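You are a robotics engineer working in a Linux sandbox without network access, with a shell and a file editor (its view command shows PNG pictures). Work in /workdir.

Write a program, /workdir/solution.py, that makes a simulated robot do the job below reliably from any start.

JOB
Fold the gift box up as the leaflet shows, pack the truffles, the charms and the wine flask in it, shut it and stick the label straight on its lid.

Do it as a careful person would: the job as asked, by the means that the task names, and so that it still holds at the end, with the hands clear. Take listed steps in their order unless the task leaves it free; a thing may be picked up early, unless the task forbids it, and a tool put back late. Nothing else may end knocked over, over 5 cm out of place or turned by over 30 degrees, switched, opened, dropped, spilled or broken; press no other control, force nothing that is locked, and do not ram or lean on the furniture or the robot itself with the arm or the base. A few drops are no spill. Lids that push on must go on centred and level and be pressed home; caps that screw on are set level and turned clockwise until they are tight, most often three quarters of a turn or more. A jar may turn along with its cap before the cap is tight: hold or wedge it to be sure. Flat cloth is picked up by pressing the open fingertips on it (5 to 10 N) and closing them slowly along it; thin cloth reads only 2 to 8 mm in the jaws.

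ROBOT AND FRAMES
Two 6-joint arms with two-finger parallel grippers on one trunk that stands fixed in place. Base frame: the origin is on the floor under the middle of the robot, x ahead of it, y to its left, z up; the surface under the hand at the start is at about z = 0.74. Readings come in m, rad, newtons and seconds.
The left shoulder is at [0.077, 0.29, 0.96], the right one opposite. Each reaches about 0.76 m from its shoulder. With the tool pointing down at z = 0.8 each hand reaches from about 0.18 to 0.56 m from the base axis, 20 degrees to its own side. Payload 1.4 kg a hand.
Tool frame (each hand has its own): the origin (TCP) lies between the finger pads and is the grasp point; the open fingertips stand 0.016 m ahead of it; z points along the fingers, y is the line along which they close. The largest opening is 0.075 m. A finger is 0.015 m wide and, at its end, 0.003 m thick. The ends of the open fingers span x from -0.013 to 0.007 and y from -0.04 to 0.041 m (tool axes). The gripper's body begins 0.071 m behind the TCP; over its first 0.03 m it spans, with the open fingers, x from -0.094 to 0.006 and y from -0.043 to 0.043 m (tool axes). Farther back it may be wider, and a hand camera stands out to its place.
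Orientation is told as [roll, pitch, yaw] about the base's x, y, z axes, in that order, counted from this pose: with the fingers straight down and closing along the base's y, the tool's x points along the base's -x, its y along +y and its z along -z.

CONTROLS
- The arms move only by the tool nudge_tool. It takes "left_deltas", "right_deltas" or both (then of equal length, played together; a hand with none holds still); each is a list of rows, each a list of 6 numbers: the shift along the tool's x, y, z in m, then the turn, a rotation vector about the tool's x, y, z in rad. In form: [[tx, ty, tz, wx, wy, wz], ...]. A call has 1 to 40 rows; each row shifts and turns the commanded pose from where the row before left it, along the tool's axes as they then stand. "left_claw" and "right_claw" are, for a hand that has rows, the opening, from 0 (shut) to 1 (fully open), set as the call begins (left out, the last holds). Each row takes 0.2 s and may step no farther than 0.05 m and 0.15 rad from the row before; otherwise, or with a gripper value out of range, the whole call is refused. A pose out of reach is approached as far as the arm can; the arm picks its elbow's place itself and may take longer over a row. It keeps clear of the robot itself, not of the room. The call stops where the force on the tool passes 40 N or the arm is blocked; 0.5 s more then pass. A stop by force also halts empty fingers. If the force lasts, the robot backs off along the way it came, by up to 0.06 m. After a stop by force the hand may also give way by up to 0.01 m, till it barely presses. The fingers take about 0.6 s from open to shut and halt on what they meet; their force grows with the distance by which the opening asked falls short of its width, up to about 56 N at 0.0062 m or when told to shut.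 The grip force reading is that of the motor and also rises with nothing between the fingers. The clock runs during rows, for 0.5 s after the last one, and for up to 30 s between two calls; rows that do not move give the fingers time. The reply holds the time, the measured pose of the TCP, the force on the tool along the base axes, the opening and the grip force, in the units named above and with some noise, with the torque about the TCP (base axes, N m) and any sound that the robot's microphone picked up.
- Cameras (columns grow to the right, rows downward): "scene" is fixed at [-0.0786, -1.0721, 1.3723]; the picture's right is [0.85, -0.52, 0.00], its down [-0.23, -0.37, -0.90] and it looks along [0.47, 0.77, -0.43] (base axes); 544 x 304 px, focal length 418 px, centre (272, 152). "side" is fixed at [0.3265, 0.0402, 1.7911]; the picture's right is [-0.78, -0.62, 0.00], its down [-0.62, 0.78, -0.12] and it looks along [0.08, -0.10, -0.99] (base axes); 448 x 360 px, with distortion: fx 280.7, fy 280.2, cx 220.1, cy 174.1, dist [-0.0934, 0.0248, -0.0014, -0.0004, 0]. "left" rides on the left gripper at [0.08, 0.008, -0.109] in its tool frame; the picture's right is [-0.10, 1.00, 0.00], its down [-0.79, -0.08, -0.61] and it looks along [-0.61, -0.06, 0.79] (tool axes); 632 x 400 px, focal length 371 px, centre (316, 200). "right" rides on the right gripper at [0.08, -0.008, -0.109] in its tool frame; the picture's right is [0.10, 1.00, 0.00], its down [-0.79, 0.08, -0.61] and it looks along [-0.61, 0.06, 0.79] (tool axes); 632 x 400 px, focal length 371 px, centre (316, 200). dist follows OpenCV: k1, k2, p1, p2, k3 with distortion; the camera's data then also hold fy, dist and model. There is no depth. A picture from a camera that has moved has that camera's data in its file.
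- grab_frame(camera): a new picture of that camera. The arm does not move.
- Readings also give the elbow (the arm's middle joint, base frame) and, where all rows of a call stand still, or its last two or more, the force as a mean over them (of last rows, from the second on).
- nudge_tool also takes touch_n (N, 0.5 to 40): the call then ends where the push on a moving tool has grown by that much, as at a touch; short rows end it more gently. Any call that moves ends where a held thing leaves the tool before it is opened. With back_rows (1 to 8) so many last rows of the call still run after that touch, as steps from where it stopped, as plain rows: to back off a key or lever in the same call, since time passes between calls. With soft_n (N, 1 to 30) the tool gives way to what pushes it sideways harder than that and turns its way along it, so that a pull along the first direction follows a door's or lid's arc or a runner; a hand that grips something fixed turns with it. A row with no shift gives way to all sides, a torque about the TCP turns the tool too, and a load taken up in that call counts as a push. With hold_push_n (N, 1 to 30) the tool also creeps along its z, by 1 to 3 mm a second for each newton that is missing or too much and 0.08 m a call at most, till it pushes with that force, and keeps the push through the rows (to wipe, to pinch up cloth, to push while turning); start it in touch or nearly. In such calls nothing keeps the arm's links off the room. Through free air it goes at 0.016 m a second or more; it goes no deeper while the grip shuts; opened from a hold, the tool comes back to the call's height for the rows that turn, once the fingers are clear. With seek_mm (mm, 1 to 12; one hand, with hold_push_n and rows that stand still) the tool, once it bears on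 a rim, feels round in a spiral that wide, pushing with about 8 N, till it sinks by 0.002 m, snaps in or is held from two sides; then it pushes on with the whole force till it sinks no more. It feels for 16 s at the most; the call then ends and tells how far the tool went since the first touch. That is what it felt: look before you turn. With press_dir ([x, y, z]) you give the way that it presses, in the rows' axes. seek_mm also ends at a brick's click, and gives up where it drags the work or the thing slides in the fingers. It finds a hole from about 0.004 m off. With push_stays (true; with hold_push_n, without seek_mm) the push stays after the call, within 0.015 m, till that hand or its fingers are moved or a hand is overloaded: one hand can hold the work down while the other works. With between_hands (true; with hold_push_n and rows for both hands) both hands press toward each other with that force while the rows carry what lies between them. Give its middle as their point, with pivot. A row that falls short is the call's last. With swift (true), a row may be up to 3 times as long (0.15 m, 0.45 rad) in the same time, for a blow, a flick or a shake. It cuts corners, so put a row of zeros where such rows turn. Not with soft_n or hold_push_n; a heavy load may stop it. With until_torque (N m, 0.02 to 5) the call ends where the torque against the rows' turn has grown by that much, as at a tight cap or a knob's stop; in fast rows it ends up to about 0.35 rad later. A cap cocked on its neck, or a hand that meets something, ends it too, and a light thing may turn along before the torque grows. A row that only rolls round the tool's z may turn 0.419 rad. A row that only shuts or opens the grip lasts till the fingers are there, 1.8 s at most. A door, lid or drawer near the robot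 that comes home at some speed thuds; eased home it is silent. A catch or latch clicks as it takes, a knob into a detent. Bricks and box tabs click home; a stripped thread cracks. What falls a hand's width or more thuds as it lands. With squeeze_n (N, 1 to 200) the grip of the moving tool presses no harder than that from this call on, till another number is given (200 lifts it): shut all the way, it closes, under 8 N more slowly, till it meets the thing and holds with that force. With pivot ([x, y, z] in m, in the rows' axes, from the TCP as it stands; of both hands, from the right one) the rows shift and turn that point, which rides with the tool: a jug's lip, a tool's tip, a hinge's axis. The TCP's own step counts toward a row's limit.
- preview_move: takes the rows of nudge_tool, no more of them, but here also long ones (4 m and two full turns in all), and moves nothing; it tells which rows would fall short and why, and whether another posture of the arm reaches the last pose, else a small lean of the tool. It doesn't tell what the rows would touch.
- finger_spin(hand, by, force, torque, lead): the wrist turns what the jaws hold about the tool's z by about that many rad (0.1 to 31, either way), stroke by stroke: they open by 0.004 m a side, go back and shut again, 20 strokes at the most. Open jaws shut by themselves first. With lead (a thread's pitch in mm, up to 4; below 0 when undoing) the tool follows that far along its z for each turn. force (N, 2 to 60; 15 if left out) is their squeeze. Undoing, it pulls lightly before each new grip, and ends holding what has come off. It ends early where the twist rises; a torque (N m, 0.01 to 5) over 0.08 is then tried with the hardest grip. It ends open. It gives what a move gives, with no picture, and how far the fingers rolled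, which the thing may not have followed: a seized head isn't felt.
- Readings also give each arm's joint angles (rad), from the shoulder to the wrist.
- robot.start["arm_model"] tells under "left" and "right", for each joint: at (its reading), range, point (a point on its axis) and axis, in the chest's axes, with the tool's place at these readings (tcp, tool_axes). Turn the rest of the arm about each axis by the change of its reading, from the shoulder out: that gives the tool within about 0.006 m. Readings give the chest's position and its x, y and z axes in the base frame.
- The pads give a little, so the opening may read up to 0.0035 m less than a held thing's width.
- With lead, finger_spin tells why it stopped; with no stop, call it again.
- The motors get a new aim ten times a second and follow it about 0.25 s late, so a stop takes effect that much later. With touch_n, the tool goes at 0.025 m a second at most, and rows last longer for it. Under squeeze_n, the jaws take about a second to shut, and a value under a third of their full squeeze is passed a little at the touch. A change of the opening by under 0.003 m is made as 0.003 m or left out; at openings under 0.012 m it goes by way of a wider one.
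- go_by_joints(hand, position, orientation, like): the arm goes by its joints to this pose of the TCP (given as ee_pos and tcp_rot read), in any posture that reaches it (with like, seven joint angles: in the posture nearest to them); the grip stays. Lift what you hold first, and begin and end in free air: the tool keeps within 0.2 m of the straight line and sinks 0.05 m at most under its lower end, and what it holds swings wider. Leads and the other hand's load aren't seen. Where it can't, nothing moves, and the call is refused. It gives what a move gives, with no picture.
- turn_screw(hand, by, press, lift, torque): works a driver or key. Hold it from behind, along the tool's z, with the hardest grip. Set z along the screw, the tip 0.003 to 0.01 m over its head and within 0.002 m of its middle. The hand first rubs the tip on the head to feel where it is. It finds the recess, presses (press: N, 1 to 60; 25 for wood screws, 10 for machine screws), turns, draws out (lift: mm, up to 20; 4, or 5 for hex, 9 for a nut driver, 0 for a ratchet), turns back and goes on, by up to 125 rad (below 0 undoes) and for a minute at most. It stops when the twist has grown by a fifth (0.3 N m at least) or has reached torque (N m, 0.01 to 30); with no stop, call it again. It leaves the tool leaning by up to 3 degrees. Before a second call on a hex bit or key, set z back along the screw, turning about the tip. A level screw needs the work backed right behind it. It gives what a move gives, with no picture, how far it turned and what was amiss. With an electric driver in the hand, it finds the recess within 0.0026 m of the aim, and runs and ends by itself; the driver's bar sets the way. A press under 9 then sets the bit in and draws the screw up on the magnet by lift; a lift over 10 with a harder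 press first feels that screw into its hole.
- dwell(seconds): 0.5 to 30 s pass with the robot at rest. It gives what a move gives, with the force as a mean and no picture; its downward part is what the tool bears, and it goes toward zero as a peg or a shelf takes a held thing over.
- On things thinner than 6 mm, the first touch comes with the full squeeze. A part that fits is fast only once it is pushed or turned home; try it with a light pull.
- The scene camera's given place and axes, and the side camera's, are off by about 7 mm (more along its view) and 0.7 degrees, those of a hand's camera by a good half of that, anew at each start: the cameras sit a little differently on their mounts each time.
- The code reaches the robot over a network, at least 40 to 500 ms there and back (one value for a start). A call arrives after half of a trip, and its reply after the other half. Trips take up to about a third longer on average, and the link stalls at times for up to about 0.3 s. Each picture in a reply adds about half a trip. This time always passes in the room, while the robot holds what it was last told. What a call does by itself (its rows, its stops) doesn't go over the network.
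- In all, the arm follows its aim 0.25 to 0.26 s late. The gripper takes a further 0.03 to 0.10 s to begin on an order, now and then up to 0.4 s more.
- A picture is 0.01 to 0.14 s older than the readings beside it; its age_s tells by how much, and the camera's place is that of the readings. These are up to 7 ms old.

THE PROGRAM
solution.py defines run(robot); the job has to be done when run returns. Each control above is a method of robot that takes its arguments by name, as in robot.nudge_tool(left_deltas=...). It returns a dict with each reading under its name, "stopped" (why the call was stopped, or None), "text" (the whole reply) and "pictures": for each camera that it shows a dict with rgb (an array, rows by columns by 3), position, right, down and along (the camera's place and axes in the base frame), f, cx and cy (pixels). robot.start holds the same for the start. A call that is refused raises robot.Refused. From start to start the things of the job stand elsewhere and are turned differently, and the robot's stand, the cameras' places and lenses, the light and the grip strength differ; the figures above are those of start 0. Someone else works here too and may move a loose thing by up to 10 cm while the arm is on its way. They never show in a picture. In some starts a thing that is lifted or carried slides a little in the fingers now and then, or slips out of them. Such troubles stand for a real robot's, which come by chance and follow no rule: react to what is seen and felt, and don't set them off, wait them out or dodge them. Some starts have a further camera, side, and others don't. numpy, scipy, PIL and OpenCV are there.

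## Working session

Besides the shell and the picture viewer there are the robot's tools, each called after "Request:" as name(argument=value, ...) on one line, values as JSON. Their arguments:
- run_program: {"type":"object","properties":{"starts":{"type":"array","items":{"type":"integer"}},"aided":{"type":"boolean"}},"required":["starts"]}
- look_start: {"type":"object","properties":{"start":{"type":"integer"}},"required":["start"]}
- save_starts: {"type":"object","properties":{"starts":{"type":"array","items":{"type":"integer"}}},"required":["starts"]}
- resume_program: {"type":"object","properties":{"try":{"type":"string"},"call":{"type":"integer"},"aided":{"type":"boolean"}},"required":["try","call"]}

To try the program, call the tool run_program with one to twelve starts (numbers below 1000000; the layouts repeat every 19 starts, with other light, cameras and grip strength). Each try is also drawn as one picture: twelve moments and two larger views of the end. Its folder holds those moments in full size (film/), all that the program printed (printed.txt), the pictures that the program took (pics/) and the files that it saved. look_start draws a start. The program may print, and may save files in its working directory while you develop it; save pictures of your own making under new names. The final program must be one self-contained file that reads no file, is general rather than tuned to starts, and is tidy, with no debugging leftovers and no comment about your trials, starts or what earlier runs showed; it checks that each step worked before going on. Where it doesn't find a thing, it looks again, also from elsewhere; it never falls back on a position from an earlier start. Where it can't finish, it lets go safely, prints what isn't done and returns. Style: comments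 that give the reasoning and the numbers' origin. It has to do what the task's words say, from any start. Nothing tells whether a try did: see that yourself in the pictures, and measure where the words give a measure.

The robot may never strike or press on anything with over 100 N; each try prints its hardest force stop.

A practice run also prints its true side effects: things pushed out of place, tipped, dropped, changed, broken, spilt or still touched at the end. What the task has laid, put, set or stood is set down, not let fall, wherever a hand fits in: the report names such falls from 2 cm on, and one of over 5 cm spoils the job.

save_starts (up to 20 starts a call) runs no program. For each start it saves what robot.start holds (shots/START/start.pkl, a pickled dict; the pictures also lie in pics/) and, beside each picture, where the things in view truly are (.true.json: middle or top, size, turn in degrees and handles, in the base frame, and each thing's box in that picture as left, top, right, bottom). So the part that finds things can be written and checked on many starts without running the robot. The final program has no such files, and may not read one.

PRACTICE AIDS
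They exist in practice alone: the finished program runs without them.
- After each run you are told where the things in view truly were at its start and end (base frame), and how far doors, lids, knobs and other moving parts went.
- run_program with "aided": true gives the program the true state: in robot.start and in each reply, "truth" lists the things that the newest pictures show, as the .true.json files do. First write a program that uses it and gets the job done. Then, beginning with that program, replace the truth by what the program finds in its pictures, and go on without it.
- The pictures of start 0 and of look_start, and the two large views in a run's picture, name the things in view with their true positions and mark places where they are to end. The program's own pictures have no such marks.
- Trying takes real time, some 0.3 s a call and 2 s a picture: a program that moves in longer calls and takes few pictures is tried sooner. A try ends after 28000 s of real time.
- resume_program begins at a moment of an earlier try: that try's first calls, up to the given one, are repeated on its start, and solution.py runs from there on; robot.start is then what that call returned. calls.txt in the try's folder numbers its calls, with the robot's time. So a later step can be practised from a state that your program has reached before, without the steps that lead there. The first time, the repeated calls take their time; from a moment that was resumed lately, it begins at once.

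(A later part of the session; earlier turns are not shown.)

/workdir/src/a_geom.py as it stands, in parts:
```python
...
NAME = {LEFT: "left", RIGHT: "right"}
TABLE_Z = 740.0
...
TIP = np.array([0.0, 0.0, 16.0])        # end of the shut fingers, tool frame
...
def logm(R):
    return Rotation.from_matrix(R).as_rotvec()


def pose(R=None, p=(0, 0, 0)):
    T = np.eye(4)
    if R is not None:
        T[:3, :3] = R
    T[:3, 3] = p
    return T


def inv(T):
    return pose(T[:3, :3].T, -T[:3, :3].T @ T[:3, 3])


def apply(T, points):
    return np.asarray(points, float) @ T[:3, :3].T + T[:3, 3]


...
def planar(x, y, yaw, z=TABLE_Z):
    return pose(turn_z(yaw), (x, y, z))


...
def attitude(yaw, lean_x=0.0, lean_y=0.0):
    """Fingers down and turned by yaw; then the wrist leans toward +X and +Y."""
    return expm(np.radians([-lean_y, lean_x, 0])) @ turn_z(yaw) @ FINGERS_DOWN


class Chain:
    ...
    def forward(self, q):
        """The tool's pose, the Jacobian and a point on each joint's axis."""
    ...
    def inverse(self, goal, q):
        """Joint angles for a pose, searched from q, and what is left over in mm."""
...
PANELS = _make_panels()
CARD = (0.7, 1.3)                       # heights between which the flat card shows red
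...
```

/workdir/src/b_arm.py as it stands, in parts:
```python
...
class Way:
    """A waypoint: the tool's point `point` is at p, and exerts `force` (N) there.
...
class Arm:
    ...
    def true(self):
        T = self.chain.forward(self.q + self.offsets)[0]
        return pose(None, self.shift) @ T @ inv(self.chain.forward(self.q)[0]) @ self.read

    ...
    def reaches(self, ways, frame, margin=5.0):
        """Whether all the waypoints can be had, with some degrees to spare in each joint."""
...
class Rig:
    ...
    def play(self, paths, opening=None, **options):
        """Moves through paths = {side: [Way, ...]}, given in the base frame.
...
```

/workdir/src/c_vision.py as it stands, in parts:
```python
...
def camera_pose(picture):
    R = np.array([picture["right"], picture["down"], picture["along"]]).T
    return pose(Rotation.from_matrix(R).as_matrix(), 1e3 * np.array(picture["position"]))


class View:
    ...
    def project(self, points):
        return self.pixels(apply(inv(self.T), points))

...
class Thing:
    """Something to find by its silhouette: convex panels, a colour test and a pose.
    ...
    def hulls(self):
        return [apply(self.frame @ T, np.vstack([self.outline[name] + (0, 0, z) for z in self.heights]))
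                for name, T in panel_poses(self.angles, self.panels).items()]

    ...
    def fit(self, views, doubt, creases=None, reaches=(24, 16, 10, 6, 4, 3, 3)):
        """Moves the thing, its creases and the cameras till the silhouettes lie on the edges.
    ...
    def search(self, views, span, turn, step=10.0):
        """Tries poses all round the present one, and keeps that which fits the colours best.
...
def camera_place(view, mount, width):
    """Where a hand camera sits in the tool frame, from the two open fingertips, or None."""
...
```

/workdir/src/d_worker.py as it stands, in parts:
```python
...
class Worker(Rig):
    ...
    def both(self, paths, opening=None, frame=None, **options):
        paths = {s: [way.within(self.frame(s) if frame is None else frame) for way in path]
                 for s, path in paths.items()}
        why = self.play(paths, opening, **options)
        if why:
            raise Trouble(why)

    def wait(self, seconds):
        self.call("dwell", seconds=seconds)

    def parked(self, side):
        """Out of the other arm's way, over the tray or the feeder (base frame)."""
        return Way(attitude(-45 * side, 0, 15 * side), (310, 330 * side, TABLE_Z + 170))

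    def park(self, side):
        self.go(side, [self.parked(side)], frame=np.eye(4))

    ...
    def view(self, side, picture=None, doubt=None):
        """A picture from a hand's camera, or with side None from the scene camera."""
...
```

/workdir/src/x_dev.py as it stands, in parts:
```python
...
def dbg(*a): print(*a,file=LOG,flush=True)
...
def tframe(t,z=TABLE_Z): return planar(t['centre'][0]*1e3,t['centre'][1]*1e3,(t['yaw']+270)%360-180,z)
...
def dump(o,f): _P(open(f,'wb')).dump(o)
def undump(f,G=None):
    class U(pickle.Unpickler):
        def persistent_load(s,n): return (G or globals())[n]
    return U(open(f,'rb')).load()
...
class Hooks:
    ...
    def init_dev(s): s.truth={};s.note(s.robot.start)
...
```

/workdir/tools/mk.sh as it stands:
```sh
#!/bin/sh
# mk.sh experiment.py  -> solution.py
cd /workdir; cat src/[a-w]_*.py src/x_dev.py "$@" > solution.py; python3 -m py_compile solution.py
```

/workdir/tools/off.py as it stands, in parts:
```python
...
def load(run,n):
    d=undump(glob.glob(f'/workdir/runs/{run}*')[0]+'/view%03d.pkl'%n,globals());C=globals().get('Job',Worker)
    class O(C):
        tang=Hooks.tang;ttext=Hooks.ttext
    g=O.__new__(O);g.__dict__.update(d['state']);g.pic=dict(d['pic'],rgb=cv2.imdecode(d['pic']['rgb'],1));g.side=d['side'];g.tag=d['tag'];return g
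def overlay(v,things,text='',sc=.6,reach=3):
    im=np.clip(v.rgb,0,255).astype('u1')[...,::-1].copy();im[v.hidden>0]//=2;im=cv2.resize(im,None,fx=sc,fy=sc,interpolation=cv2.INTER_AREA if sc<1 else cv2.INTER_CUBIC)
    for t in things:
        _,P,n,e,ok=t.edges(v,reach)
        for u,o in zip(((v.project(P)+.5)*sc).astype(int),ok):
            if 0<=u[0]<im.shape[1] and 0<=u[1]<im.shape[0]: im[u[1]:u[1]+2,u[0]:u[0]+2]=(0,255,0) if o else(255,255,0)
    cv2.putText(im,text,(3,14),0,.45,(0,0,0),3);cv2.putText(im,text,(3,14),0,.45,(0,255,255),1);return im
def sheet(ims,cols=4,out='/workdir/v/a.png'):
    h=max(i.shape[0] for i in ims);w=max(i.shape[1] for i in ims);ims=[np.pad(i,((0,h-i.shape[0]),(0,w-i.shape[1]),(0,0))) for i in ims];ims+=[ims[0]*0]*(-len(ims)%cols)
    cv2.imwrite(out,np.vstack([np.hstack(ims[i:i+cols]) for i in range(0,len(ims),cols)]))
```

```bash
cd /workdir && cat > v/t9.py <<'E'
import sys;sys.path.insert(0,'/workdir/tools')
from off import *
r='075_start32';ims=[]
for n in [7,16]:
    g=load(r,n);B=tframe(g.truth['gift box'])
    v=g.view(g.side,g.pic,(30,10));b=Thing(PANELS,red_card,CARD);b.frame=B
    for span in(70,40,40):
        b.search([v],span,12);q=b.fit([v],(.01,.01),reaches=(45,35,25,16,10,6,4,3,3))
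        if q>.8: break
    ims.append(overlay(v,[b],'',1))
    for h in b.hulls(): cv2.polylines(ims[-1],[v.project(h[:len(h)//2]).astype('i4')],True,(255,0,0),1)
sheet(ims,2)
E
python3 v/t9.py
```

```text
(no output)
```

View /workdir/v/a.png

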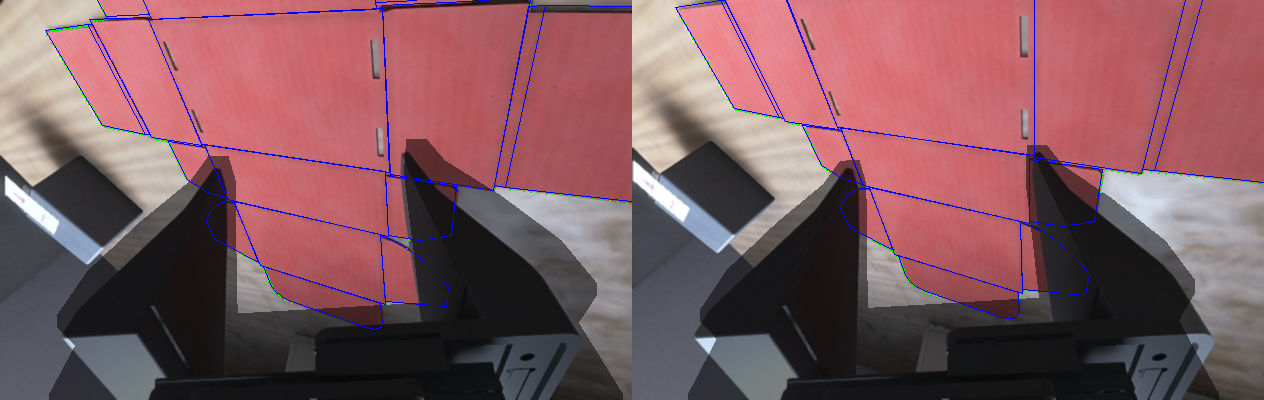

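```bash
cd /workdir && cat > dev/h2.py <<'E'
class Dev(Hooks,Worker): pass
def run(robot):
    try: main(robot)
    except Trouble as e: dbg('TROUBLE',e)
def main(robot):
    g=Dev(robot);g.init_dev();I=np.eye(4);B=g.box.frame=tframe(g.truth['gift box']);g.stage='sweep'
    g.both({s:[g.parked(s)] for s in NAME},frame=I)
    for s in NAME:
        a=g.arm[s];A=[(-45,lx,0) for lx in(20,10,0,-10,-20,-30,-20,-10,0,10)]+[(-45,0,ly) for ly in(-20,-10,10,20,35,50,20,0)]+[(0,10,0),(0,-15,0),(0,0,30),(30,0,40),(-90,-15,0),(-90,10,0),(-90,0,30),(-90,0,-15)]
        for yaw,lx,ly in A:
            R=attitude(s*yaw,lx,s*ly);M=pose(R)@a.mount;ok=False
            for d in(340,300,260):
                p=apply(B,(0,s*30,0))-M[:3,3]-M[:3,:3]@np.array([0,-.2,1])*d;p[0]=np.clip(p[0],270,450);p[2]=max(p[2],TABLE_Z+90);w=Way(R,p,(0,0,0),rest=3)
                if a.reaches([w],I): ok=True;break
            if not ok: dbg('skip',s,yaw,lx,ly);continue
            why=g.play({s:[w]})
            if why: dbg(s,yaw,lx,ly,why)
            g.view(s)
        g.park(s)
E
tools/mk.sh dev/h2.py && python3 tools/fake.py 13 | tail -20
```

```text
13 t=99
skip 1 -45 20 0
skip 1 -45 10 0
skip 1 -45 10 0
skip 1 -45 0 -20
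skip 1 -45 0 -10
skip 1 0 10 0
skip 1 -90 10 0
skip 1 -90 0 -15
skip -1 -45 20 0
```

Request:
run_program(starts=[32,51,45,26], aided=true)

```text
start 32: the program ran to its end; ended at 107 s after 89 calls; force stops 0; side effects: none; picture: runs/076_start32/film.png
truly, at the start (base frame, m): gift box middle [0.362, -0.05, 0.741], turned -108.0 degrees; truffles middle [0.423, 0.322, 0.753], turned -73.0 degrees; gift box inside top [0.366, -0.051, 0.743], turned -108.0 degrees; charms middle [0.342, 0.297, 0.753], turned -73.0 degrees; wine flask middle [0.505, 0.347, 0.755], turned 17.0 degrees; label middle [0.386, -0.453, 0.815], turned -71.0 degrees; gift box right outer wall middle [0.322, -0.173, 0.741], turned to -0.0 degrees (shut 90.0, open 0.0); gift box right front ear middle [0.24, -0.132, 0.741], turned to -0.0 degrees (shut 90.0, open 0.0); gift box front wall middle [0.275, -0.022, 0.741], turned to 0.0 degrees (shut 90.0, open 0.0); gift box right wall top middle [0.311, -0.21, 0.741], turned to 0.0 degrees (shut 90.0, open 0.0); gift box left inner wall middle [0.425, 0.146, 0.741], turned to 0.0 degrees (shut 90.0, open 0.0); gift box right back ear middle [0.413, -0.188, 0.741], turned to 0.0 degrees (shut 90.0, open 0.0); gift box left wall top middle [0.413, 0.11, 0.741], turned to 0.0 degrees (shut 90.0, open 0.0); gift box left front ear middle [0.311, 0.087, 0.741], turned to -0.0 degrees (shut 90.0, open 0.0); gift box back wall middle [0.45, -0.078, 0.741], turned to -0.0 degrees (shut 90.0, open 0.0); gift box right inner wall middle [0.299, -0.246, 0.741], turned to 0.0 degrees (shut 90.0, open 0.0)
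truly, at the end (base frame, m): gift box middle [0.362, -0.05, 0.741], turned -108.0 degrees; truffles middle [0.423, 0.322, 0.753], turned -73.0 degrees; gift box inside top [0.366, -0.051, 0.743], turned -108.0 degrees; charms middle [0.342, 0.297, 0.753], turned -73.0 degrees; wine flask middle [0.505, 0.347, 0.755], turned 17.0 degrees; label middle [0.386, -0.453, 0.815], turned -71.0 degrees; gift box right inner wall middle [0.299, -0.246, 0.741], turned to 0.0 degrees (shut 90.0, open 0.0); gift tray middle [0.423, 0.322, 0.746], turned -73.0 degrees; label feeder middle [0.427, -0.439, 0.777], turned -71.0 degrees; gift box right wall top middle [0.311, -0.21, 0.741], turned to 0.0 degrees (shut 90.0, open 0.0); gift box right outer wall middle [0.322, -0.173, 0.741], turned to -0.0 degrees (shut 90.0, open 0.0); gift box right back ear middle [0.413, -0.188, 0.741], turned to 0.0 degrees (shut 90.0, open 0.0); gift box left inner wall middle [0.425, 0.146, 0.741], turned to 0.0 degrees (shut 90.0, open 0.0); gift box right front ear middle [0.24, -0.132, 0.741], turned to -0.0 degrees (shut 90.0, open 0.0); gift box right lid wing middle [0.502, -0.209, 0.741], turned to 0.0 degrees (shut 90.0, open 0.0); gift box left wall top middle [0.413, 0.11, 0.741], turned to 0.0 degrees (shut 90.0, open 0.0)
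truly, parts that move: gift box right outer wall turns from 90 (shut) to 0 (open) degrees: -0 at the start, -0 to -0 on the way, -0 at the end; gift box right front ear turns from 90 (shut) to 0 (open) degrees: -0 at the start, -0 to -0 on the way, -0 at the end; gift box front wall turns from 90 (shut) to 0 (open) degrees: 0 at the start, 0 to 0 on the way, 0 at the end; gift box right wall top turns from 90 (shut) to 0 (open) degrees: 0 at the start, 0 to 0 on the way, 0 at the end; gift box left inner wall turns from 90 (shut) to 0 (open) degrees: 0 at the start, 0 to 0 on the way, 0 at the end; gift box right back ear turns from 90 (shut) to 0 (open) degrees: 0 at the start, 0 to 0 on the way, 0 at the end; gift box left wall top turns from 90 (shut) to 0 (open) degrees: 0 at the start, 0 to 0 on the way, 0 at the end; gift box left front ear turns from 90 (shut) to 0 (open) degrees: -0 at the start, -0 to -0 on the way, -0 at the end

start 51: the program ran to its end; ended at 101 s after 89 calls; force stops 0; side effects: none; picture: runs/076_start51/film.png
truly, at the start (base frame, m): gift box middle [0.362, -0.05, 0.741], turned -108.0 degrees; truffles middle [0.423, 0.322, 0.753], turned -73.0 degrees; gift box inside top [0.366, -0.051, 0.743], turned -108.0 degrees; charms middle [0.342, 0.297, 0.753], turned -73.0 degrees; wine flask middle [0.505, 0.347, 0.755], turned 17.0 degrees; label middle [0.386, -0.453, 0.815], turned -71.0 degrees; gift box left inner wall middle [0.425, 0.146, 0.741], turned to 0.0 degrees (shut 90.0, open 0.0); gift box left wall top middle [0.413, 0.11, 0.741], turned to 0.0 degrees (shut 90.0, open 0.0); gift box left front ear middle [0.311, 0.087, 0.741], turned to -0.0 degrees (shut 90.0, open 0.0); gift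 tray middle [0.423, 0.322, 0.746], turned -73.0 degrees; label feeder middle [0.427, -0.439, 0.777], turned -71.0 degrees; gift box left outer wall middle [0.401, 0.073, 0.741], turned to -0.0 degrees (shut 90.0, open 0.0); gift box right inner wall middle [0.299, -0.246, 0.741], turned to 0.0 degrees (shut 90.0, open 0.0); gift box left back ear middle [0.483, 0.032, 0.741], turned to 0.0 degrees (shut 90.0, open 0.0); gift box front wall middle [0.275, -0.022, 0.741], turned to 0.0 degrees (shut 90.0, open 0.0); gift box right wall top middle [0.311, -0.21, 0.741], turned to 0.0 degrees (shut 90.0, open 0.0)
truly, at the end (base frame, m): gift box middle [0.362, -0.05, 0.741], turned -108.0 degrees; truffles middle [0.423, 0.322, 0.753], turned -73.0 degrees; gift box inside top [0.366, -0.051, 0.743], turned -108.0 degrees; charms middle [0.342, 0.297, 0.753], turned -73.0 degrees; wine flask middle [0.505, 0.347, 0.755], turned 17.0 degrees; label middle [0.386, -0.453, 0.815], turned -71.0 degrees; gift box right inner wall middle [0.299, -0.246, 0.741], turned to 0.0 degrees (shut 90.0, open 0.0); gift tray middle [0.423, 0.322, 0.746], turned -73.0 degrees; label feeder middle [0.427, -0.439, 0.777], turned -71.0 degrees; gift box right wall top middle [0.311, -0.21, 0.741], turned to 0.0 degrees (shut 90.0, open 0.0); gift box right outer wall middle [0.322, -0.173, 0.741], turned to -0.0 degrees (shut 90.0, open 0.0); gift box right back ear middle [0.413, -0.188, 0.741], turned to 0.0 degrees (shut 90.0, open 0.0); gift box left inner wall middle [0.425, 0.146, 0.741], turned to 0.0 degrees (shut 90.0, open 0.0); gift box right front ear middle [0.24, -0.132, 0.741], turned to -0.0 degrees (shut 90.0, open 0.0); gift box right lid wing middle [0.502, -0.209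, 0.741], turned to 0.0 degrees (shut 90.0, open 0.0); gift box left wall top middle [0.413, 0.11, 0.741], turned to 0.0 degrees (shut 90.0, open 0.0)
truly, parts that move: gift box left inner wall turns from 90 (shut) to 0 (open) degrees: 0 at the start, 0 to 0 on the way, 0 at the end; gift box left wall top turns from 90 (shut) to 0 (open) degrees: 0 at the start, 0 to 0 on the way, 0 at the end; gift box left front ear turns from 90 (shut) to 0 (open) degrees: -0 at the start, -0 to -0 on the way, -0 at the end; gift box left outer wall turns from 90 (shut) to 0 (open) degrees: -0 at the start, -0 to -0 on the way, -0 at the end; gift box right inner wall turns from 90 (shut) to 0 (open) degrees: 0 at the start, 0 to 0 on the way, 0 at the end; gift box left back ear turns from 90 (shut) to 0 (open) degrees: 0 at the start, 0 to 0 on the way, 0 at the end; gift box front wall turns from 90 (shut) to 0 (open) degrees: 0 at the start, 0 to 0 on the way, 0 at the end; gift box right wall top turns from 90 (shut) to 0 (open) degrees: 0 at the start, 0 to 0 on the way, 0 at the end

start 45: the program ran to its end; ended at 114 s after 87 calls; force stops 0; side effects: none; picture: runs/076_start45/film.png
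truly, at the start (base frame, m): gift box middle [0.383, 0.024, 0.741], turned -70.0 degrees; truffles middle [0.388, 0.352, 0.753], turned 74.0 degrees; gift box inside top [0.387, 0.026, 0.743], turned -70.0 degrees; charms middle [0.47, 0.328, 0.753], turned 74.0 degrees; wine flask middle [0.307, 0.376, 0.755], turned 164.0 degrees; label middle [0.395, -0.358, 0.815], turned -105.0 degrees; label feeder middle [0.437, -0.369, 0.777], turned -105.0 degrees; gift tray middle [0.388, 0.352, 0.746], turned 74.0 degrees; gift box left inner wall middle [0.313, 0.218, 0.741], turned to 0.0 degrees (shut 90.0, open 0.0); gift box left wall top middle [0.326, 0.182, 0.741], turned to 0.0 degrees (shut 90.0, open 0.0); gift box left outer wall middle [0.339, 0.146, 0.741], turned to -0.0 degrees (shut 90.0, open 0.0); gift box left back ear middle [0.429, 0.164, 0.741], turned to 0.0 degrees (shut 90.0, open 0.0); gift box right inner wall middle [0.454, -0.169, 0.741], turned to 0.0 degrees (shut 90.0, open 0.0); gift box right front ear middle [0.338, -0.115, 0.741], turned to -0.0 degrees (shut 90.0, open 0.0); gift box left front ear middle [0.259, 0.101, 0.741], turned to -0.0 degrees (shut 90.0, open 0.0); gift box left lid wing middle [0.517, 0.189, 0.741], turned to 0.0 degrees (shut 90.0, open 0.0)
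truly, at the end (base frame, m): gift box middle [0.383, 0.024, 0.741], turned -70.0 degrees; truffles middle [0.388, 0.352, 0.753], turned 74.0 degrees; gift box inside top [0.387, 0.026, 0.743], turned -70.0 degrees; charms middle [0.47, 0.328, 0.753], turned 74.0 degrees; wine flask middle [0.307, 0.376, 0.755], turned 164.0 degrees; label middle [0.395, -0.358, 0.815], turned -105.0 degrees; label feeder middle [0.437, -0.369, 0.777], turned -105.0 degrees; gift tray middle [0.388, 0.352, 0.746], turned 74.0 degrees; gift box left inner wall middle [0.313, 0.218, 0.741], turned to 0.0 degrees (shut 90.0, open 0.0); gift box left wall top middle [0.326, 0.182, 0.741], turned to 0.0 degrees (shut 90.0, open 0.0); gift box left outer wall middle [0.339, 0.146, 0.741], turned to -0.0 degrees (shut 90.0, open 0.0); gift box left back ear middle [0.429, 0.164, 0.741], turned to 0.0 degrees (shut 90.0, open 0.0); gift box right inner wall middle [0.454, -0.169, 0.741], turned to 0.0 degrees (shut 90.0, open 0.0); gift box right front ear middle [0.338, -0.115, 0.741], turned to -0.0 degrees (shut 90.0, open 0.0); gift box right wall top middle [0.441, -0.133, 0.741], turned to 0.0 degrees (shut 90.0, open 0.0); gift box left front ear middle [0.259, 0.101, 0.741], turned to -0.0 degrees (shut 90.0, open 0.0)
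truly, parts that move: gift box left inner wall turns from 90 (shut) to 0 (open) degrees: 0 at the start, 0 to 0 on the way, 0 at the end; gift box left wall top turns from 90 (shut) to 0 (open) degrees: 0 at the start, 0 to 0 on the way, 0 at the end; gift box left outer wall turns from 90 (shut) to 0 (open) degrees: -0 at the start, -0 to -0 on the way, -0 at the end; gift box left back ear turns from 90 (shut) to 0 (open) degrees: 0 at the start, 0 to 0 on the way, 0 at the end; gift box right inner wall turns from 90 (shut) to 0 (open) degrees: 0 at the start, 0 to 0 on the way, 0 at the end; gift box right front ear turns from 90 (shut) to 0 (open) degrees: -0 at the start, -0 to -0 on the way, -0 at the end; gift box left front ear turns from 90 (shut) to 0 (open) degrees: -0 at the start, -0 to -0 on the way, -0 at the end; gift box left lid wing turns from 90 (shut) to 0 (open) degrees: 0 at the start, 0 to 0 on the way, 0 at the end

start 26: the program ran to its end; ended at 149 s after 87 calls; force stops 0; side effects: none; picture: runs/076_start26/film.png
truly, at the start (base frame, m): gift box middle [0.383, 0.024, 0.741], turned -70.0 degrees; truffles middle [0.388, 0.352, 0.753], turned 74.0 degrees; gift box inside top [0.387, 0.026, 0.743], turned -70.0 degrees; charms middle [0.47, 0.328, 0.753], turned 74.0 degrees; wine flask middle [0.307, 0.376, 0.755], turned 164.0 degrees; label middle [0.395, -0.358, 0.815], turned -105.0 degrees; gift box left inner wall middle [0.313, 0.218, 0.741], turned to 0.0 degrees (shut 90.0, open 0.0); gift box left wall top middle [0.326, 0.182, 0.741], turned to 0.0 degrees (shut 90.0, open 0.0); gift box left outer wall middle [0.339, 0.146, 0.741], turned to -0.0 degrees (shut 90.0, open 0.0); label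 feeder middle [0.437, -0.369, 0.777], turned -105.0 degrees; gift box left back ear middle [0.429, 0.164, 0.741], turned to 0.0 degrees (shut 90.0, open 0.0); gift box left front ear middle [0.259, 0.101, 0.741], turned to -0.0 degrees (shut 90.0, open 0.0); gift tray middle [0.388, 0.352, 0.746], turned 74.0 degrees; gift box left lid wing middle [0.517, 0.189, 0.741], turned to 0.0 degrees (shut 90.0, open 0.0); gift box back wall middle [0.47, 0.056, 0.741], turned to -0.0 degrees (shut 90.0, open 0.0); gift box front wall middle [0.297, -0.007, 0.741], turned to 0.0 degrees (shut 90.0, open 0.0)
truly, at the end (base frame, m): gift box middle [0.383, 0.024, 0.741], turned -70.0 degrees; truffles middle [0.388, 0.352, 0.753], turned 74.0 degrees; gift box inside top [0.387, 0.026, 0.743], turned -70.0 degrees; charms middle [0.47, 0.328, 0.753], turned 74.0 degrees; wine flask middle [0.307, 0.376, 0.755], turned 164.0 degrees; label middle [0.395, -0.358, 0.815], turned -105.0 degrees; label feeder middle [0.437, -0.369, 0.777], turned -105.0 degrees; gift tray middle [0.388, 0.352, 0.746], turned 74.0 degrees; gift box left inner wall middle [0.313, 0.218, 0.741], turned to 0.0 degrees (shut 90.0, open 0.0); gift box left wall top middle [0.326, 0.182, 0.741], turned to 0.0 degrees (shut 90.0, open 0.0); gift box left outer wall middle [0.339, 0.146, 0.741], turned to -0.0 degrees (shut 90.0, open 0.0); gift box left back ear middle [0.429, 0.164, 0.741], turned to 0.0 degrees (shut 90.0, open 0.0); gift box right inner wall middle [0.454, -0.169, 0.741], turned to 0.0 degrees (shut 90.0, open 0.0); gift box right front ear middle [0.338, -0.115, 0.741], turned to -0.0 degrees (shut 90.0, open 0.0); gift box left front ear middle [0.259, 0.101, 0.741], turned to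 -0.0 degrees (shut 90.0, open 0.0); gift box right wall top middle [0.441, -0.133, 0.741], turned to 0.0 degrees (shut 90.0, open 0.0)
truly, parts that move: gift box left inner wall turns from 90 (shut) to 0 (open) degrees: 0 at the start, 0 to 0 on the way, 0 at the end; gift box left wall top turns from 90 (shut) to 0 (open) degrees: 0 at the start, 0 to 0 on the way, 0 at the end; gift box left outer wall turns from 90 (shut) to 0 (open) degrees: -0 at the start, -0 to -0 on the way, -0 at the end; gift box left back ear turns from 90 (shut) to 0 (open) degrees: 0 at the start, 0 to 0 on the way, 0 at the end; gift box left front ear turns from 90 (shut) to 0 (open) degrees: -0 at the start, -0 to -0 on the way, -0 at the end; gift box left lid wing turns from 90 (shut) to 0 (open) degrees: 0 at the start, 0 to 0 on the way, 0 at the end; gift box back wall turns from 90 (shut) to 0 (open) degrees: -0 at the start, -0 to -0 on the way, -0 at the end; gift box front wall turns from 90 (shut) to 0 (open) degrees: 0 at the start, 0 to 0 on the way, 0 at the end
```

```bash
cd /workdir && cat > v/t10.py <<'E'
import sys;sys.path.insert(0,'/workdir/tools')
from off import *
D={}
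for r in('076_start32','076_start51','076_start45','076_start26'):
    N=len(glob.glob(f'runs/{r}/view*.pkl'));S={1:[],-1:[]};last={1:np.zeros(6),-1:np.zeros(6)};PL={1:[],-1:[]}
    for n in range(1,N+1):
        g=load(r,n);a=g.arm[g.side];B=tframe(g.truth['gift box']);a.offsets=last[g.side]
        v=g.view(g.side,g.pic,(30,10));b=Thing(PANELS,red_card,CARD);b.frame=B;pl=camera_place(v,a.mount,a.width)
        if pl is not None: PL[g.side].append(pl)
        for span in(70,40,40):
            b.search([v],span,12);q=b.fit([v],(.01,.01),reaches=(45,35,25,16,10,6,4,3,3))
            if q>.85: S[g.side].append((n,a.q,a.read,B@inv(b.frame)@v.T,b.covariance[3:,3:]));break
    for s in NAME:
        M=g.arm[s].mount.copy();M[:3,3]=np.median(PL[s],axis=0);D[r,s]=(S[s],g.arm[s].chain,M);print(r,s,len(S[s]),len(PL[s]),M[:3,3],np.std(PL[s],axis=0))
dump(D,'v/sweep.pkl')
E
python3 v/t10.py
cat > v/t11.py <<'E'
import sys;sys.path.insert(0,'/workdir/tools')
from off import *
D=undump('v/sweep.pkl',globals())
def grav(c,q,cg=(-30,0,-110)):
    T,J,P=c.forward(q);return np.einsum('ij,ij->i',J[3:].T,np.cross(apply(T,cg)-P,(0,0,-1)))
for key in(('076_start32',1),('076_start45',-1)):
    S,c,M=D[key];print(key)
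    for n,q,read,cam,C in S:
        A=cam@inv(M)@inv(inv(c.forward(q)[0])@read);q2,e=c.inverse(A,q)
        print(n,np.degrees(q).round().astype(int),np.degrees(q2-q),'tau',grav(c,q)[3:].round().astype(int),'sd %.1f'%np.sqrt(np.diag(C))[3:].max())
E
python3 v/t11.py
```

```text
076_start32 1 18 9 [  85.8   10.3 -115.3] [0.1 0.0 0.2]
076_start32 -1 25 22 [  81.1   -7.0 -109.9] [0.1 0.0 0.1]
076_start51 1 17 9 [  82.8    5.1 -107.4] [0.1 0.1 0.3]
076_start51 -1 25 21 [  74.8   -5.1 -109.1] [0.1 0.0 0.1]
076_start45 1 24 17 [  81.4    7.9 -105.0] [0.0 0.0 0.1]
076_start45 -1 18 12 [  80.2   -7.9 -110.3] [0.1 0.0 0.1]
076_start26 1 24 21 [  78.9   10.8 -108.3] [0.0 0.0 0.1]
076_start26 -1 18 10 [  75.8   -7.2 -113.3] [0.0 0.0 0.1]
('076_start32', 1)
1 [45 33 70 76 90  0] [-1.1  4.4 -5.3  5.7 -0.8 -9.0] tau [-14   0   0] sd 0.4
2 [52 22 90 62 98  6] [-1.8  3.7 -3.3  4.5 -1.0 -9.5] tau [ 0 -6  2] sd 0.3
3 [ 58  15 103  52 107  12] [ -2.2   3.6  -2.7   3.9  -1.4 -10.1] tau [ 10 -13   3] sd 0.2
4 [ 63  13 113  39 116  14] [ -2.9   3.4  -2.3   3.2  -1.8 -10.9] tau [ 19 -21   5] sd 0.2
5 [ 58  15 103  51 107  12] [ -2.2   3.6  -2.7   3.8  -1.4 -10.2] tau [ 12 -14   3] sd 0.2
6 [52 21 90 62 98  7] [-1.7  3.7 -3.3  4.6 -0.9 -9.4] tau [ 1 -6  2] sd 0.3
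7 [45 33 70 76 90  0] [-1.3  4.4 -5.5  5.8 -0.8 -9.0] tau [-13   0   0] sd 0.4
8 [38 22 90 62 82 -6] [-1.0  4.0 -4.4  5.3 -0.8 -8.9] tau [ 0  6 -2] sd 0.3
9 [ 30  14 105  51  73 -13] [-1.0  4.1 -4.4  5.3 -1.0 -9.0] tau [10 13 -3] sd 0.2
10 [ 17  12 120  36  57 -25] [-0.7  4.2 -4.6  5.3 -1.2 -8.7] tau [12 25 -6] sd 0.1
11 [  5  19 128  27  41 -38] [-0.1  3.9 -4.9  5.4 -1.4 -8.1] tau [ 1 37 -8] sd 0.1
12 [ 30  14 105  50  73 -14] [-0.9  4.1 -4.4  5.3 -1.1 -9.1] tau [11 13 -3] sd 0.2
13 [45 33 70 76 90  0] [-1.1  4.4 -5.4  5.7 -0.7 -8.9] tau [-14   0   0] sd 0.4
14 [ 56  22  92  58 102  55] [ -2.8   3.5  -2.8   4.0  -1.9 -10.4] tau [11 -1  0] sd 0.2
15 [ 25   9 117  40  63  28] [-1.3  4.6 -4.4  5.1 -1.9 -9.5] tau [17 30 -7] sd 0.2
16 [ 18   8 125  33  52  52] [-0.8  4.6 -4.4  5.0 -2.0 -9.2] tau [19 42 -8] sd 0.3
17 [ 52  19  94  58 102 -38] [-1.7  4.2 -4.1  5.1 -0.8 -9.6] tau [ 10 -20   4] sd 0.2
18 [ 19  16 111  43  62 -68] [-0.4  4.1 -4.8  5.5 -1.0 -8.6] tau [19 15  0] sd 0.1
('076_start45', -1)
25 [41 33 71 76 90 -5] [ 0.2  0.1  0.9 -0.6  1.0  0.8] tau [-14  -1   0] sd 0.5
26 [47 20 92 61 97  1] [-0.1  0.5  0.4 -0.1  0.8  0.3] tau [ 2 -7  2] sd 0.2
27 [ 54  12 107  49 106   8] [ 0.0  0.8  0.4 -0.2  1.0  0.4] tau [ 12 -13   3] sd 0.2
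28 [ 60   8 119  36 116  12] [-0.4  0.8  0.5 -0.5  0.9  0.1] tau [ 22 -21   5] sd 0.2
29 [ 55  12 108  49 106   8] [-0.1  0.6  0.5 -0.3  0.9  0.3] tau [ 13 -14   3] sd 0.2
30 [47 20 92 61 98  2] [-0.2  0.4  0.5 -0.2  0.8  0.2] tau [ 2 -7  2] sd 0.2
31 [40 33 70 77 90 -5] [ 0.2  0.1  0.8 -0.5  1.1  0.8] tau [-14  -1   0] sd 0.4
32 [ 33  22  90  63  82 -11] [0.3 0.4 0.2 0.1 1.2 1.0] tau [-1  5 -2] sd 0.2
33 [ 25  16 103  52  72 -19] [0.4 0.3 0.1 0.1 1.2 1.1] tau [ 6 13 -3] sd 0.2
34 [ 12  15 117  41  56 -31] [ 0.3 -0.2  0.4 -0.2  1.0  1.3] tau [ 6 25 -6] sd 0.1
35 [ -1  24 121  35  40 -45] [ 0.2 -0.1  0.4 -0.6  0.5  1.3] tau [-11  37  -8] sd 0.2
36 [ 25  16 102  52  72 -19] [0.4 0.2 0.1 0.0 1.1 1.0] tau [ 7 13 -3] sd 0.2
37 [41 33 71 76 90 -5] [ 0.3 -0.1  1.1 -0.8  1.1  0.8] tau [-14  -1   0] sd 0.5
38 [ 54  17  99  55 102  53] [-0.3  0.5  0.7 -0.4  0.9  0.4] tau [12  0  0] sd 0.2
39 [ 19  11 114  44  62  22] [0.2 0.3 0.0 0.1 0.9 1.0] tau [10 30 -7] sd 0.2
40 [ 12  13 119  38  51  45] [ 0.6 -0.0  0.3 -0.1  1.0  1.2] tau [10 42 -8] sd 0.3
41 [ 47  18  96  56 101 -43] [ 0.3  1.4 -1.2  1.2  1.1  1.2] tau [ 12 -20   4] sd 0.3
42 [ 14  19 107  46  61 -73] [ 0.3  0.2 -0.1  0.3  0.9  1.1] tau [15 15  0] sd 0.1
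```

```bash
cd /workdir && cat > v/t9.py <<'E'
import sys;sys.path.insert(0,'/workdir/tools')
from off import *
r='075_start32';ims=[]
for n in [7,16]:
    g=load(r,n);B=tframe(g.truth['gift box']);a=g.arm[1];a.offsets=np.radians([-1,4.1,-4.5,5.3,-1,-9]);a.mount[:3,3]=85.8,10.3,-115.3
    v=g.view(g.side,g.pic,(5,1));b=Thing(PANELS,red_card,CARD);b.frame=B;print(g.pic['age_s'],a.felt,np.degrees(a.q),a.told[:3,3]-a.read[:3,3],camera_pose(g.pic)[:3,3]-(a.read@a.mount)[:3,3])
    ims.append(overlay(v,[],'',1))
    for h in b.hulls(): cv2.polylines(ims[-1],[v.project(h[:len(h)//2]).astype('i4')],True,(255,0,0),1)
sheet(ims,2)
E
python3 v/t9.py; sed -n 1,22p runs/075_start32/calls.txt | cut -c1-200
```

```text
0.044 [ 1.9 -1.0  0.0] [ 28.7  28.9 102.6  39.8  66.0  17.8] [-1.0 -1.3 -1.1] [ 4.2 -6.4 -4.1]
0.04 [ 3.1 -1.3 -0.7] [ 29.7  29.7 100.6  40.7  66.6  20.1] [-0.1  0.5  0.6] [ 4.2 -6.1 -4.1]
1 5.1 s nudge_tool
2 5.2 s grab_frame
3 8.4 s nudge_tool
4 8.5 s grab_frame
5 12.2 s nudge_tool
6 12.4 s grab_frame
7 15.2 s nudge_tool
8 15.3 s grab_frame
9 19.4 s nudge_tool
10 19.6 s grab_frame
11 22.4 s nudge_tool
12 24.6 s nudge_tool
13 24.7 s grab_frame
14 28.2 s nudge_tool
15 28.4 s grab_frame
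16 31.2 s nudge_tool
17 31.4 s grab_frame
18 35.5 s nudge_tool
19 35.6 s grab_frame
20 38.3 s nudge_tool
21 39.2 s grab_frame
22 42.5 s nudge_tool
```

View /workdir/v/a.png

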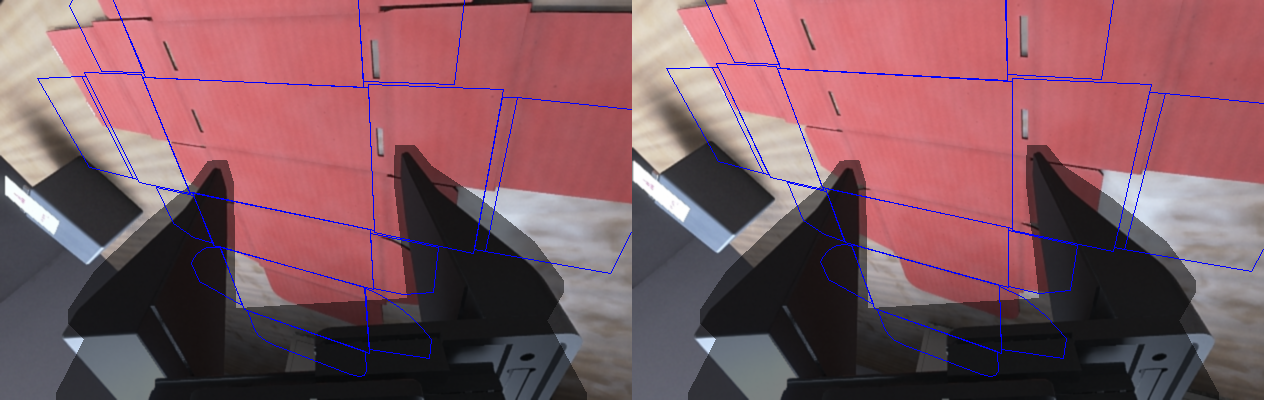

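```bash
cd /workdir && cat > v/t9.py <<'E'
import sys;sys.path.insert(0,'/workdir/tools')
from off import *
r='075_start32'
for n in [1,5,6,7,8,14,15,16,17]:
    g=load(r,n);B=tframe(g.truth['gift box']);a=g.arm[1];a.mount[:3,3]=85.8,10.3,-115.3;c=a.chain
    v=g.view(g.side,g.pic,(30,10));b=Thing(PANELS,red_card,CARD);b.frame=B
    for span in(70,40,40):
        b.search([v],span,12);q=b.fit([v],(.01,.01),reaches=(45,35,25,16,10,6,4,3,3))
        if q>.8: break
    E=inv(c.forward(a.q)[0])@a.read;A=B@inv(b.frame)@v.T@inv(a.mount)@inv(E);q2,e=c.inverse(A,a.q)
    print(n,np.degrees(a.q).round().astype(int),np.degrees(q2-a.q),e.round(1),'model-read',E[:3,3],np.degrees(logm(E[:3,:3])),a.read[:3,3],g.now)
E
python3 v/t9.py
```

```text
1 [17 14 94 72 90 17] [-0.5  4.4 -5.2  5.4 -1.7 -8.2] 0.0 model-read [ 0.1  0.3 -0.2] [ 0.0 -0.0 -0.1] [339.5 202.8 956.4] 0
5 [ 42  41  61  84  86 -28] [ -1.5   6.8 -10.4   4.1  -1.1  -9.4] 32.1 model-read [ 0.4  0.0 -0.0] [ 0.0  0.0 -0.0] [347.2  50.1 929.1] 8.4
6 [46 63 25 76 85 42] [-2.1  4.6 -5.9  6.1 -1.9 -9.9] 0.0 model-read [-0.4  0.2 -0.1] [-0.0  0.0  0.1] [ 400.7 -111.9  911.6] 12.2
7 [ 29  29 103  40  66  18] [ -1.9   5.0 -10.9   7.2  -2.0 -10.4] 0.0 model-read [-0.3  0.1 -0.3] [-0.0 -0.1  0.1] [340.0  55.7 849.7] 15.2
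8 [ 42  30 101  46  92 -44] [-1.5  4.0 -4.8  5.8 -0.6 -9.1] 0.0 model-read [ 0.2  0.2 -0.4] [ 0.1 -0.0 -0.0] [348.3  86.2 832.2] 19.4
14 [ 44  36  70  77  88 -19] [-1.4  6.0 -8.5  7.8 -1.0 -9.3] 0.0 model-read [ 0.2  0.1 -0.3] [-0.0 -0.0 -0.0] [335.7  47.0 928.6] 42.5
15 [45 63 25 72 85 42] [ -2.0   5.9  -8.8   8.1  -2.1 -10.0] 0.0 model-read [0.2 0.8 0.7] [-0.1  0.1 -0.0] [ 413.8 -119.8  908.4] 46.7
16 [ 30  30 101  41  67  20] [ -2.0   5.5 -12.3   6.8  -2.4 -10.5] 0.0 model-read [ 0.1 -0.0  0.0] [-0.1  0.1  0.1] [341.9  47.0 852.3] 49.5
17 [ 43  28 103  45  92 -43] [-1.5  3.9 -4.7  5.6 -0.6 -9.2] 0.0 model-read [ 0.1  0.0 -0.4] [ 0.0  0.0 -0.1] [342.1  92.0 834.1] 53.7
```

```bash
cd /workdir && cat > dev/h2.py <<'E'
class Dev(Hooks,Worker): pass
def run(robot):
    try: main(robot)
    except Trouble as e: dbg('TROUBLE',e)
def main(robot):
    g=Dev(robot);g.init_dev();I=np.eye(4);B=g.box.frame=tframe(g.truth['gift box']);s=1
    g.both({s:[g.parked(s)] for s in NAME},frame=I);F=planar(362,-50,-9)
    def go(tag,x,y,z,yaw,lx,ly,step=40):
        g.stage=tag;g.go(s,[Way(attitude(yaw,lx,ly),(x,y,z),(0,0,0),rest=3,step=step)],75,F);g.view(s)
    A=(-30,0,170,0,10,0);C=(-35,110,110,-10,5,25)
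    go('first',-30,110,190,-60,8,0);go('A',*A);go('C',*C)
    for t in(1,4): g.wait(t);g.stage='wait';g.view(s)
    for z in(130,160,200,160,130,110,90,70): go('z%d'%z,-35,110,z,-10,5,25)
    go('C',*C)
    for ly in(15,5,15,25,35): go('ly%d'%ly,-35,110,110,-10,5,ly)
    go('A',*A);go('Cslow',*C,10)
E
tools/mk.sh dev/h2.py && python3 tools/fake.py 13 | tail -20
cat > v/t9.py <<'E'
import sys;sys.path.insert(0,'/workdir/tools')
from off import *
r=sys.argv[1]
for n in range(1,len(glob.glob(f'runs/{r}*/view*.pkl'))+1):
    g=load(r,n);B=tframe(g.truth['gift box']);a=g.arm[1];a.mount[:3,3]=85.8,10.3,-115.3;c=a.chain;a.offsets=np.radians([-1,4.1,-4.5,5.3,-1,-9]);c.range=c.range+[-1,1]
    v=g.view(g.side,g.pic,(30,10));b=Thing(PANELS,red_card,CARD);b.frame=B
    for span in(70,40,40):
        b.search([v],span,12);q=b.fit([v],(.01,.01),reaches=(45,35,25,16,10,6,4,3,3))
        if q>.8: break
    E=inv(c.forward(a.q)[0])@a.read;A=B@inv(b.frame)@v.T@inv(a.mount);q2,e=c.inverse(A@inv(E),a.q);P=a.true()
    print(n,g.tag,'%.2f'%q,np.degrees(a.q).round().astype(int),np.degrees(q2-a.q),apply(A,TIP)-apply(P,TIP),np.degrees(logm(A[:3,:3]@P[:3,:3].T)))
E
```

```text
13 t=45
```

Request:
run_program(starts=[32], aided=true)

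```text
start 32: the program ran to its end; ended at 49 s after 43 calls; force stops 0; side effects: none; picture: runs/077_start32/film.png
truly, at the start (base frame, m): gift box middle [0.362, -0.05, 0.741], turned -108.0 degrees; truffles middle [0.423, 0.322, 0.753], turned -73.0 degrees; gift box inside top [0.366, -0.051, 0.743], turned -108.0 degrees; charms middle [0.342, 0.297, 0.753], turned -73.0 degrees; wine flask middle [0.505, 0.347, 0.755], turned 17.0 degrees; label middle [0.386, -0.453, 0.815], turned -71.0 degrees; gift box right outer wall middle [0.322, -0.173, 0.741], turned to -0.0 degrees (shut 90.0, open 0.0); gift box right front ear middle [0.24, -0.132, 0.741], turned to -0.0 degrees (shut 90.0, open 0.0); gift box front wall middle [0.275, -0.022, 0.741], turned to 0.0 degrees (shut 90.0, open 0.0); gift box right wall top middle [0.311, -0.21, 0.741], turned to 0.0 degrees (shut 90.0, open 0.0); gift box left inner wall middle [0.425, 0.146, 0.741], turned to 0.0 degrees (shut 90.0, open 0.0); gift box right back ear middle [0.413, -0.188, 0.741], turned to 0.0 degrees (shut 90.0, open 0.0); gift box left wall top middle [0.413, 0.11, 0.741], turned to 0.0 degrees (shut 90.0, open 0.0); gift box left front ear middle [0.311, 0.087, 0.741], turned to -0.0 degrees (shut 90.0, open 0.0); gift box back wall middle [0.45, -0.078, 0.741], turned to -0.0 degrees (shut 90.0, open 0.0); gift box right inner wall middle [0.299, -0.246, 0.741], turned to 0.0 degrees (shut 90.0, open 0.0)
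truly, at the end (base frame, m): gift box middle [0.362, -0.05, 0.741], turned -108.0 degrees; truffles middle [0.423, 0.322, 0.753], turned -73.0 degrees; gift box inside top [0.366, -0.051, 0.743], turned -108.0 degrees; charms middle [0.342, 0.297, 0.753], turned -73.0 degrees; wine flask middle [0.505, 0.347, 0.755], turned 17.0 degrees; label middle [0.386, -0.453, 0.815], turned -71.0 degrees; gift box left front ear middle [0.311, 0.087, 0.741], turned to -0.0 degrees (shut 90.0, open 0.0); gift box left outer wall middle [0.401, 0.073, 0.741], turned to -0.0 degrees (shut 90.0, open 0.0); gift box left wall top middle [0.413, 0.11, 0.741], turned to 0.0 degrees (shut 90.0, open 0.0); gift box left inner wall middle [0.425, 0.146, 0.741], turned to 0.0 degrees (shut 90.0, open 0.0); gift box front wall middle [0.275, -0.022, 0.741], turned to 0.0 degrees (shut 90.0, open 0.0); gift box left back ear middle [0.483, 0.032, 0.741], turned to 0.0 degrees (shut 90.0, open 0.0); gift box right inner wall middle [0.299, -0.246, 0.741], turned to 0.0 degrees (shut 90.0, open 0.0); gift box back wall middle [0.45, -0.078, 0.741], turned to -0.0 degrees (shut 90.0, open 0.0); label feeder middle [0.427, -0.439, 0.777], turned -71.0 degrees; gift box right wall top middle [0.311, -0.21, 0.741], turned to 0.0 degrees (shut 90.0, open 0.0)
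truly, parts that move: gift box right outer wall turns from 90 (shut) to 0 (open) degrees: -0 at the start, -0 to -0 on the way, -0 at the end; gift box right front ear turns from 90 (shut) to 0 (open) degrees: -0 at the start, -0 to -0 on the way, -0 at the end; gift box front wall turns from 90 (shut) to 0 (open) degrees: 0 at the start, 0 to 0 on the way, 0 at the end; gift box right wall top turns from 90 (shut) to 0 (open) degrees: 0 at the start, 0 to 0 on the way, 0 at the end; gift box left inner wall turns from 90 (shut) to 0 (open) degrees: 0 at the start, 0 to 0 on the way, 0 at the end; gift box right back ear turns from 90 (shut) to 0 (open) degrees: 0 at the start, 0 to 0 on the way, 0 at the end; gift box left wall top turns from 90 (shut) to 0 (open) degrees: 0 at the start, 0 to 0 on the way, 0 at the end; gift box left front ear turns from 90 (shut) to 0 (open) degrees: -0 at the start, -0 to -0 on the way, -0 at the end
```

```bash
cd /workdir && python3 v/t9.py 077
```

```text
1 first 0.93 [ 41  39  64  83  85 -28] [-1.4  6.4 -9.5  8.3 -1.0 -9.3] [ 6.2 -1.9  4.9] [0.1 0.3 0.1]
2 A 0.99 [46 62 27 77 84 36] [ -2.1  12.2 -21.5  13.9  -1.8  -9.9] [9.0 2.3 3.9] [-0.8  0.1  0.1]
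3 C 1.00 [27 33 96 47 65 10] [-1.4  4.3 -8.6  7.0 -1.5 -9.5] [16.3 -6.0 13.9] [-1.5 -2.0 -0.0]
4 wait 1.00 [27 33 96 47 65 10] [-1.2  3.9 -5.2  6.1 -1.3 -9.3] [ 1.8 -0.3  4.4] [-0.4 -0.1 -0.0]
5 wait 1.00 [27 33 97 47 65 10] [-1.2  3.9 -5.2  6.1 -1.3 -9.3] [ 1.7 -0.3  4.3] [-0.4 -0.1 -0.0]
6 z130 1.00 [27 31 94 51 65 10] [-1.3  4.0 -5.2  6.1 -1.4 -9.4] [1.9 0.1 3.9] [-0.4 -0.0 -0.0]
7 z160 0.99 [27 29 91 57 65 10] [-1.2  4.5 -5.7  6.2 -1.4 -9.2] [ 2.1 -0.6  3.1] [-0.3  0.2  0.1]
8 z200 1.00 [27 27 84 65 65  9] [-1.1  4.5 -5.8  6.3 -1.3 -9.1] [ 1.5 -0.9  3.1] [-0.2  0.2  0.0]
9 z160 1.00 [27 29 90 57 65 10] [-1.1  4.4 -5.8  6.4 -1.3 -9.1] [ 1.6 -0.8  4.0] [-0.2  0.2  0.0]
10 z130 1.00 [28 31 94 51 65 10] [-1.2  4.1 -5.5  6.4 -1.3 -9.3] [ 1.6 -0.3  4.7] [-0.3  0.1 -0.1]
11 z110 1.00 [27 33 96 47 65 10] [-1.1  3.8 -5.1  6.0 -1.3 -9.3] [ 1.5 -0.7  4.8] [-0.5 -0.2 -0.1]
12 z90 1.00 [27 35 98 44 65 10] [-1.2  3.8 -5.3  6.2 -1.4 -9.4] [ 2.1 -0.5  5.5] [-0.5 -0.1 -0.1]
13 z70 1.00 [28 37 99 40 65 10] [-1.3  3.8 -5.6  6.6 -1.4 -9.3] [ 3.0 -0.3  6.3] [-0.4 -0.0  0.0]
14 C 1.00 [27 33 96 47 65 10] [-1.2  4.0 -5.3  6.1 -1.4 -9.3] [ 1.7 -0.7  4.2] [-0.5 -0.0 -0.1]
15 ly15 1.00 [31 35 91 53 74 12] [-1.4  3.8 -5.1  5.9 -1.2 -9.3] [2.9 0.3 4.5] [-0.5 -0.3  0.1]
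16 ly5 0.96 [35 38 85 59 83 16] [-1.5  4.0 -5.6  6.0 -1.3 -9.2] [4.3 0.2 4.5] [-0.5 -0.2  0.4]
17 ly15 0.99 [31 35 91 53 74 12] [-1.2  3.8 -5.0  5.7 -1.2 -9.2] [ 2.0 -0.7  4.0] [-0.5 -0.3  0.0]
18 ly25 1.00 [28 33 96 48 65  9] [-1.0  3.9 -5.1  6.0 -1.3 -9.3] [ 1.0 -1.2  4.2] [-0.4 -0.1 -0.2]
19 ly35 0.99 [ 24  32 100  43  55   7] [-0.9  4.2 -5.9  6.9 -1.4 -9.3] [ 0.9 -2.3  5.5] [-0.3  0.3 -0.4]
20 A 1.00 [46 62 27 77 84 36] [ -2.3  11.3 -14.6  12.9  -2.1 -10.3] [ -1.7  13.8 -16.8] [ 2.5  3.8 -0.1]
21 Cslow 1.00 [28 33 96 47 65 10] [-1.2  3.8 -5.0  5.9 -1.3 -9.3] [ 1.4 -0.5  4.3] [-0.5 -0.1 -0.1]
```

```bash
cd /workdir && cat > v/t9.py <<'E'
import sys;sys.path.insert(0,'/workdir/tools')
from off import *
ims=[]
for r in('074_start19','074_start36','075_start29'):
    N=len(glob.glob(f'runs/{r}/view*.pkl'))
    for n in (N-6,N-5,N-4,N-3,N-2):
        g=load(r,n);v=g.view(g.side,g.pic);ims.append(overlay(v,[],'%d %s'%(n,g.tag),.45))
sheet(ims,5)
E
python3 v/t9.py
```

```text
(no output)
```

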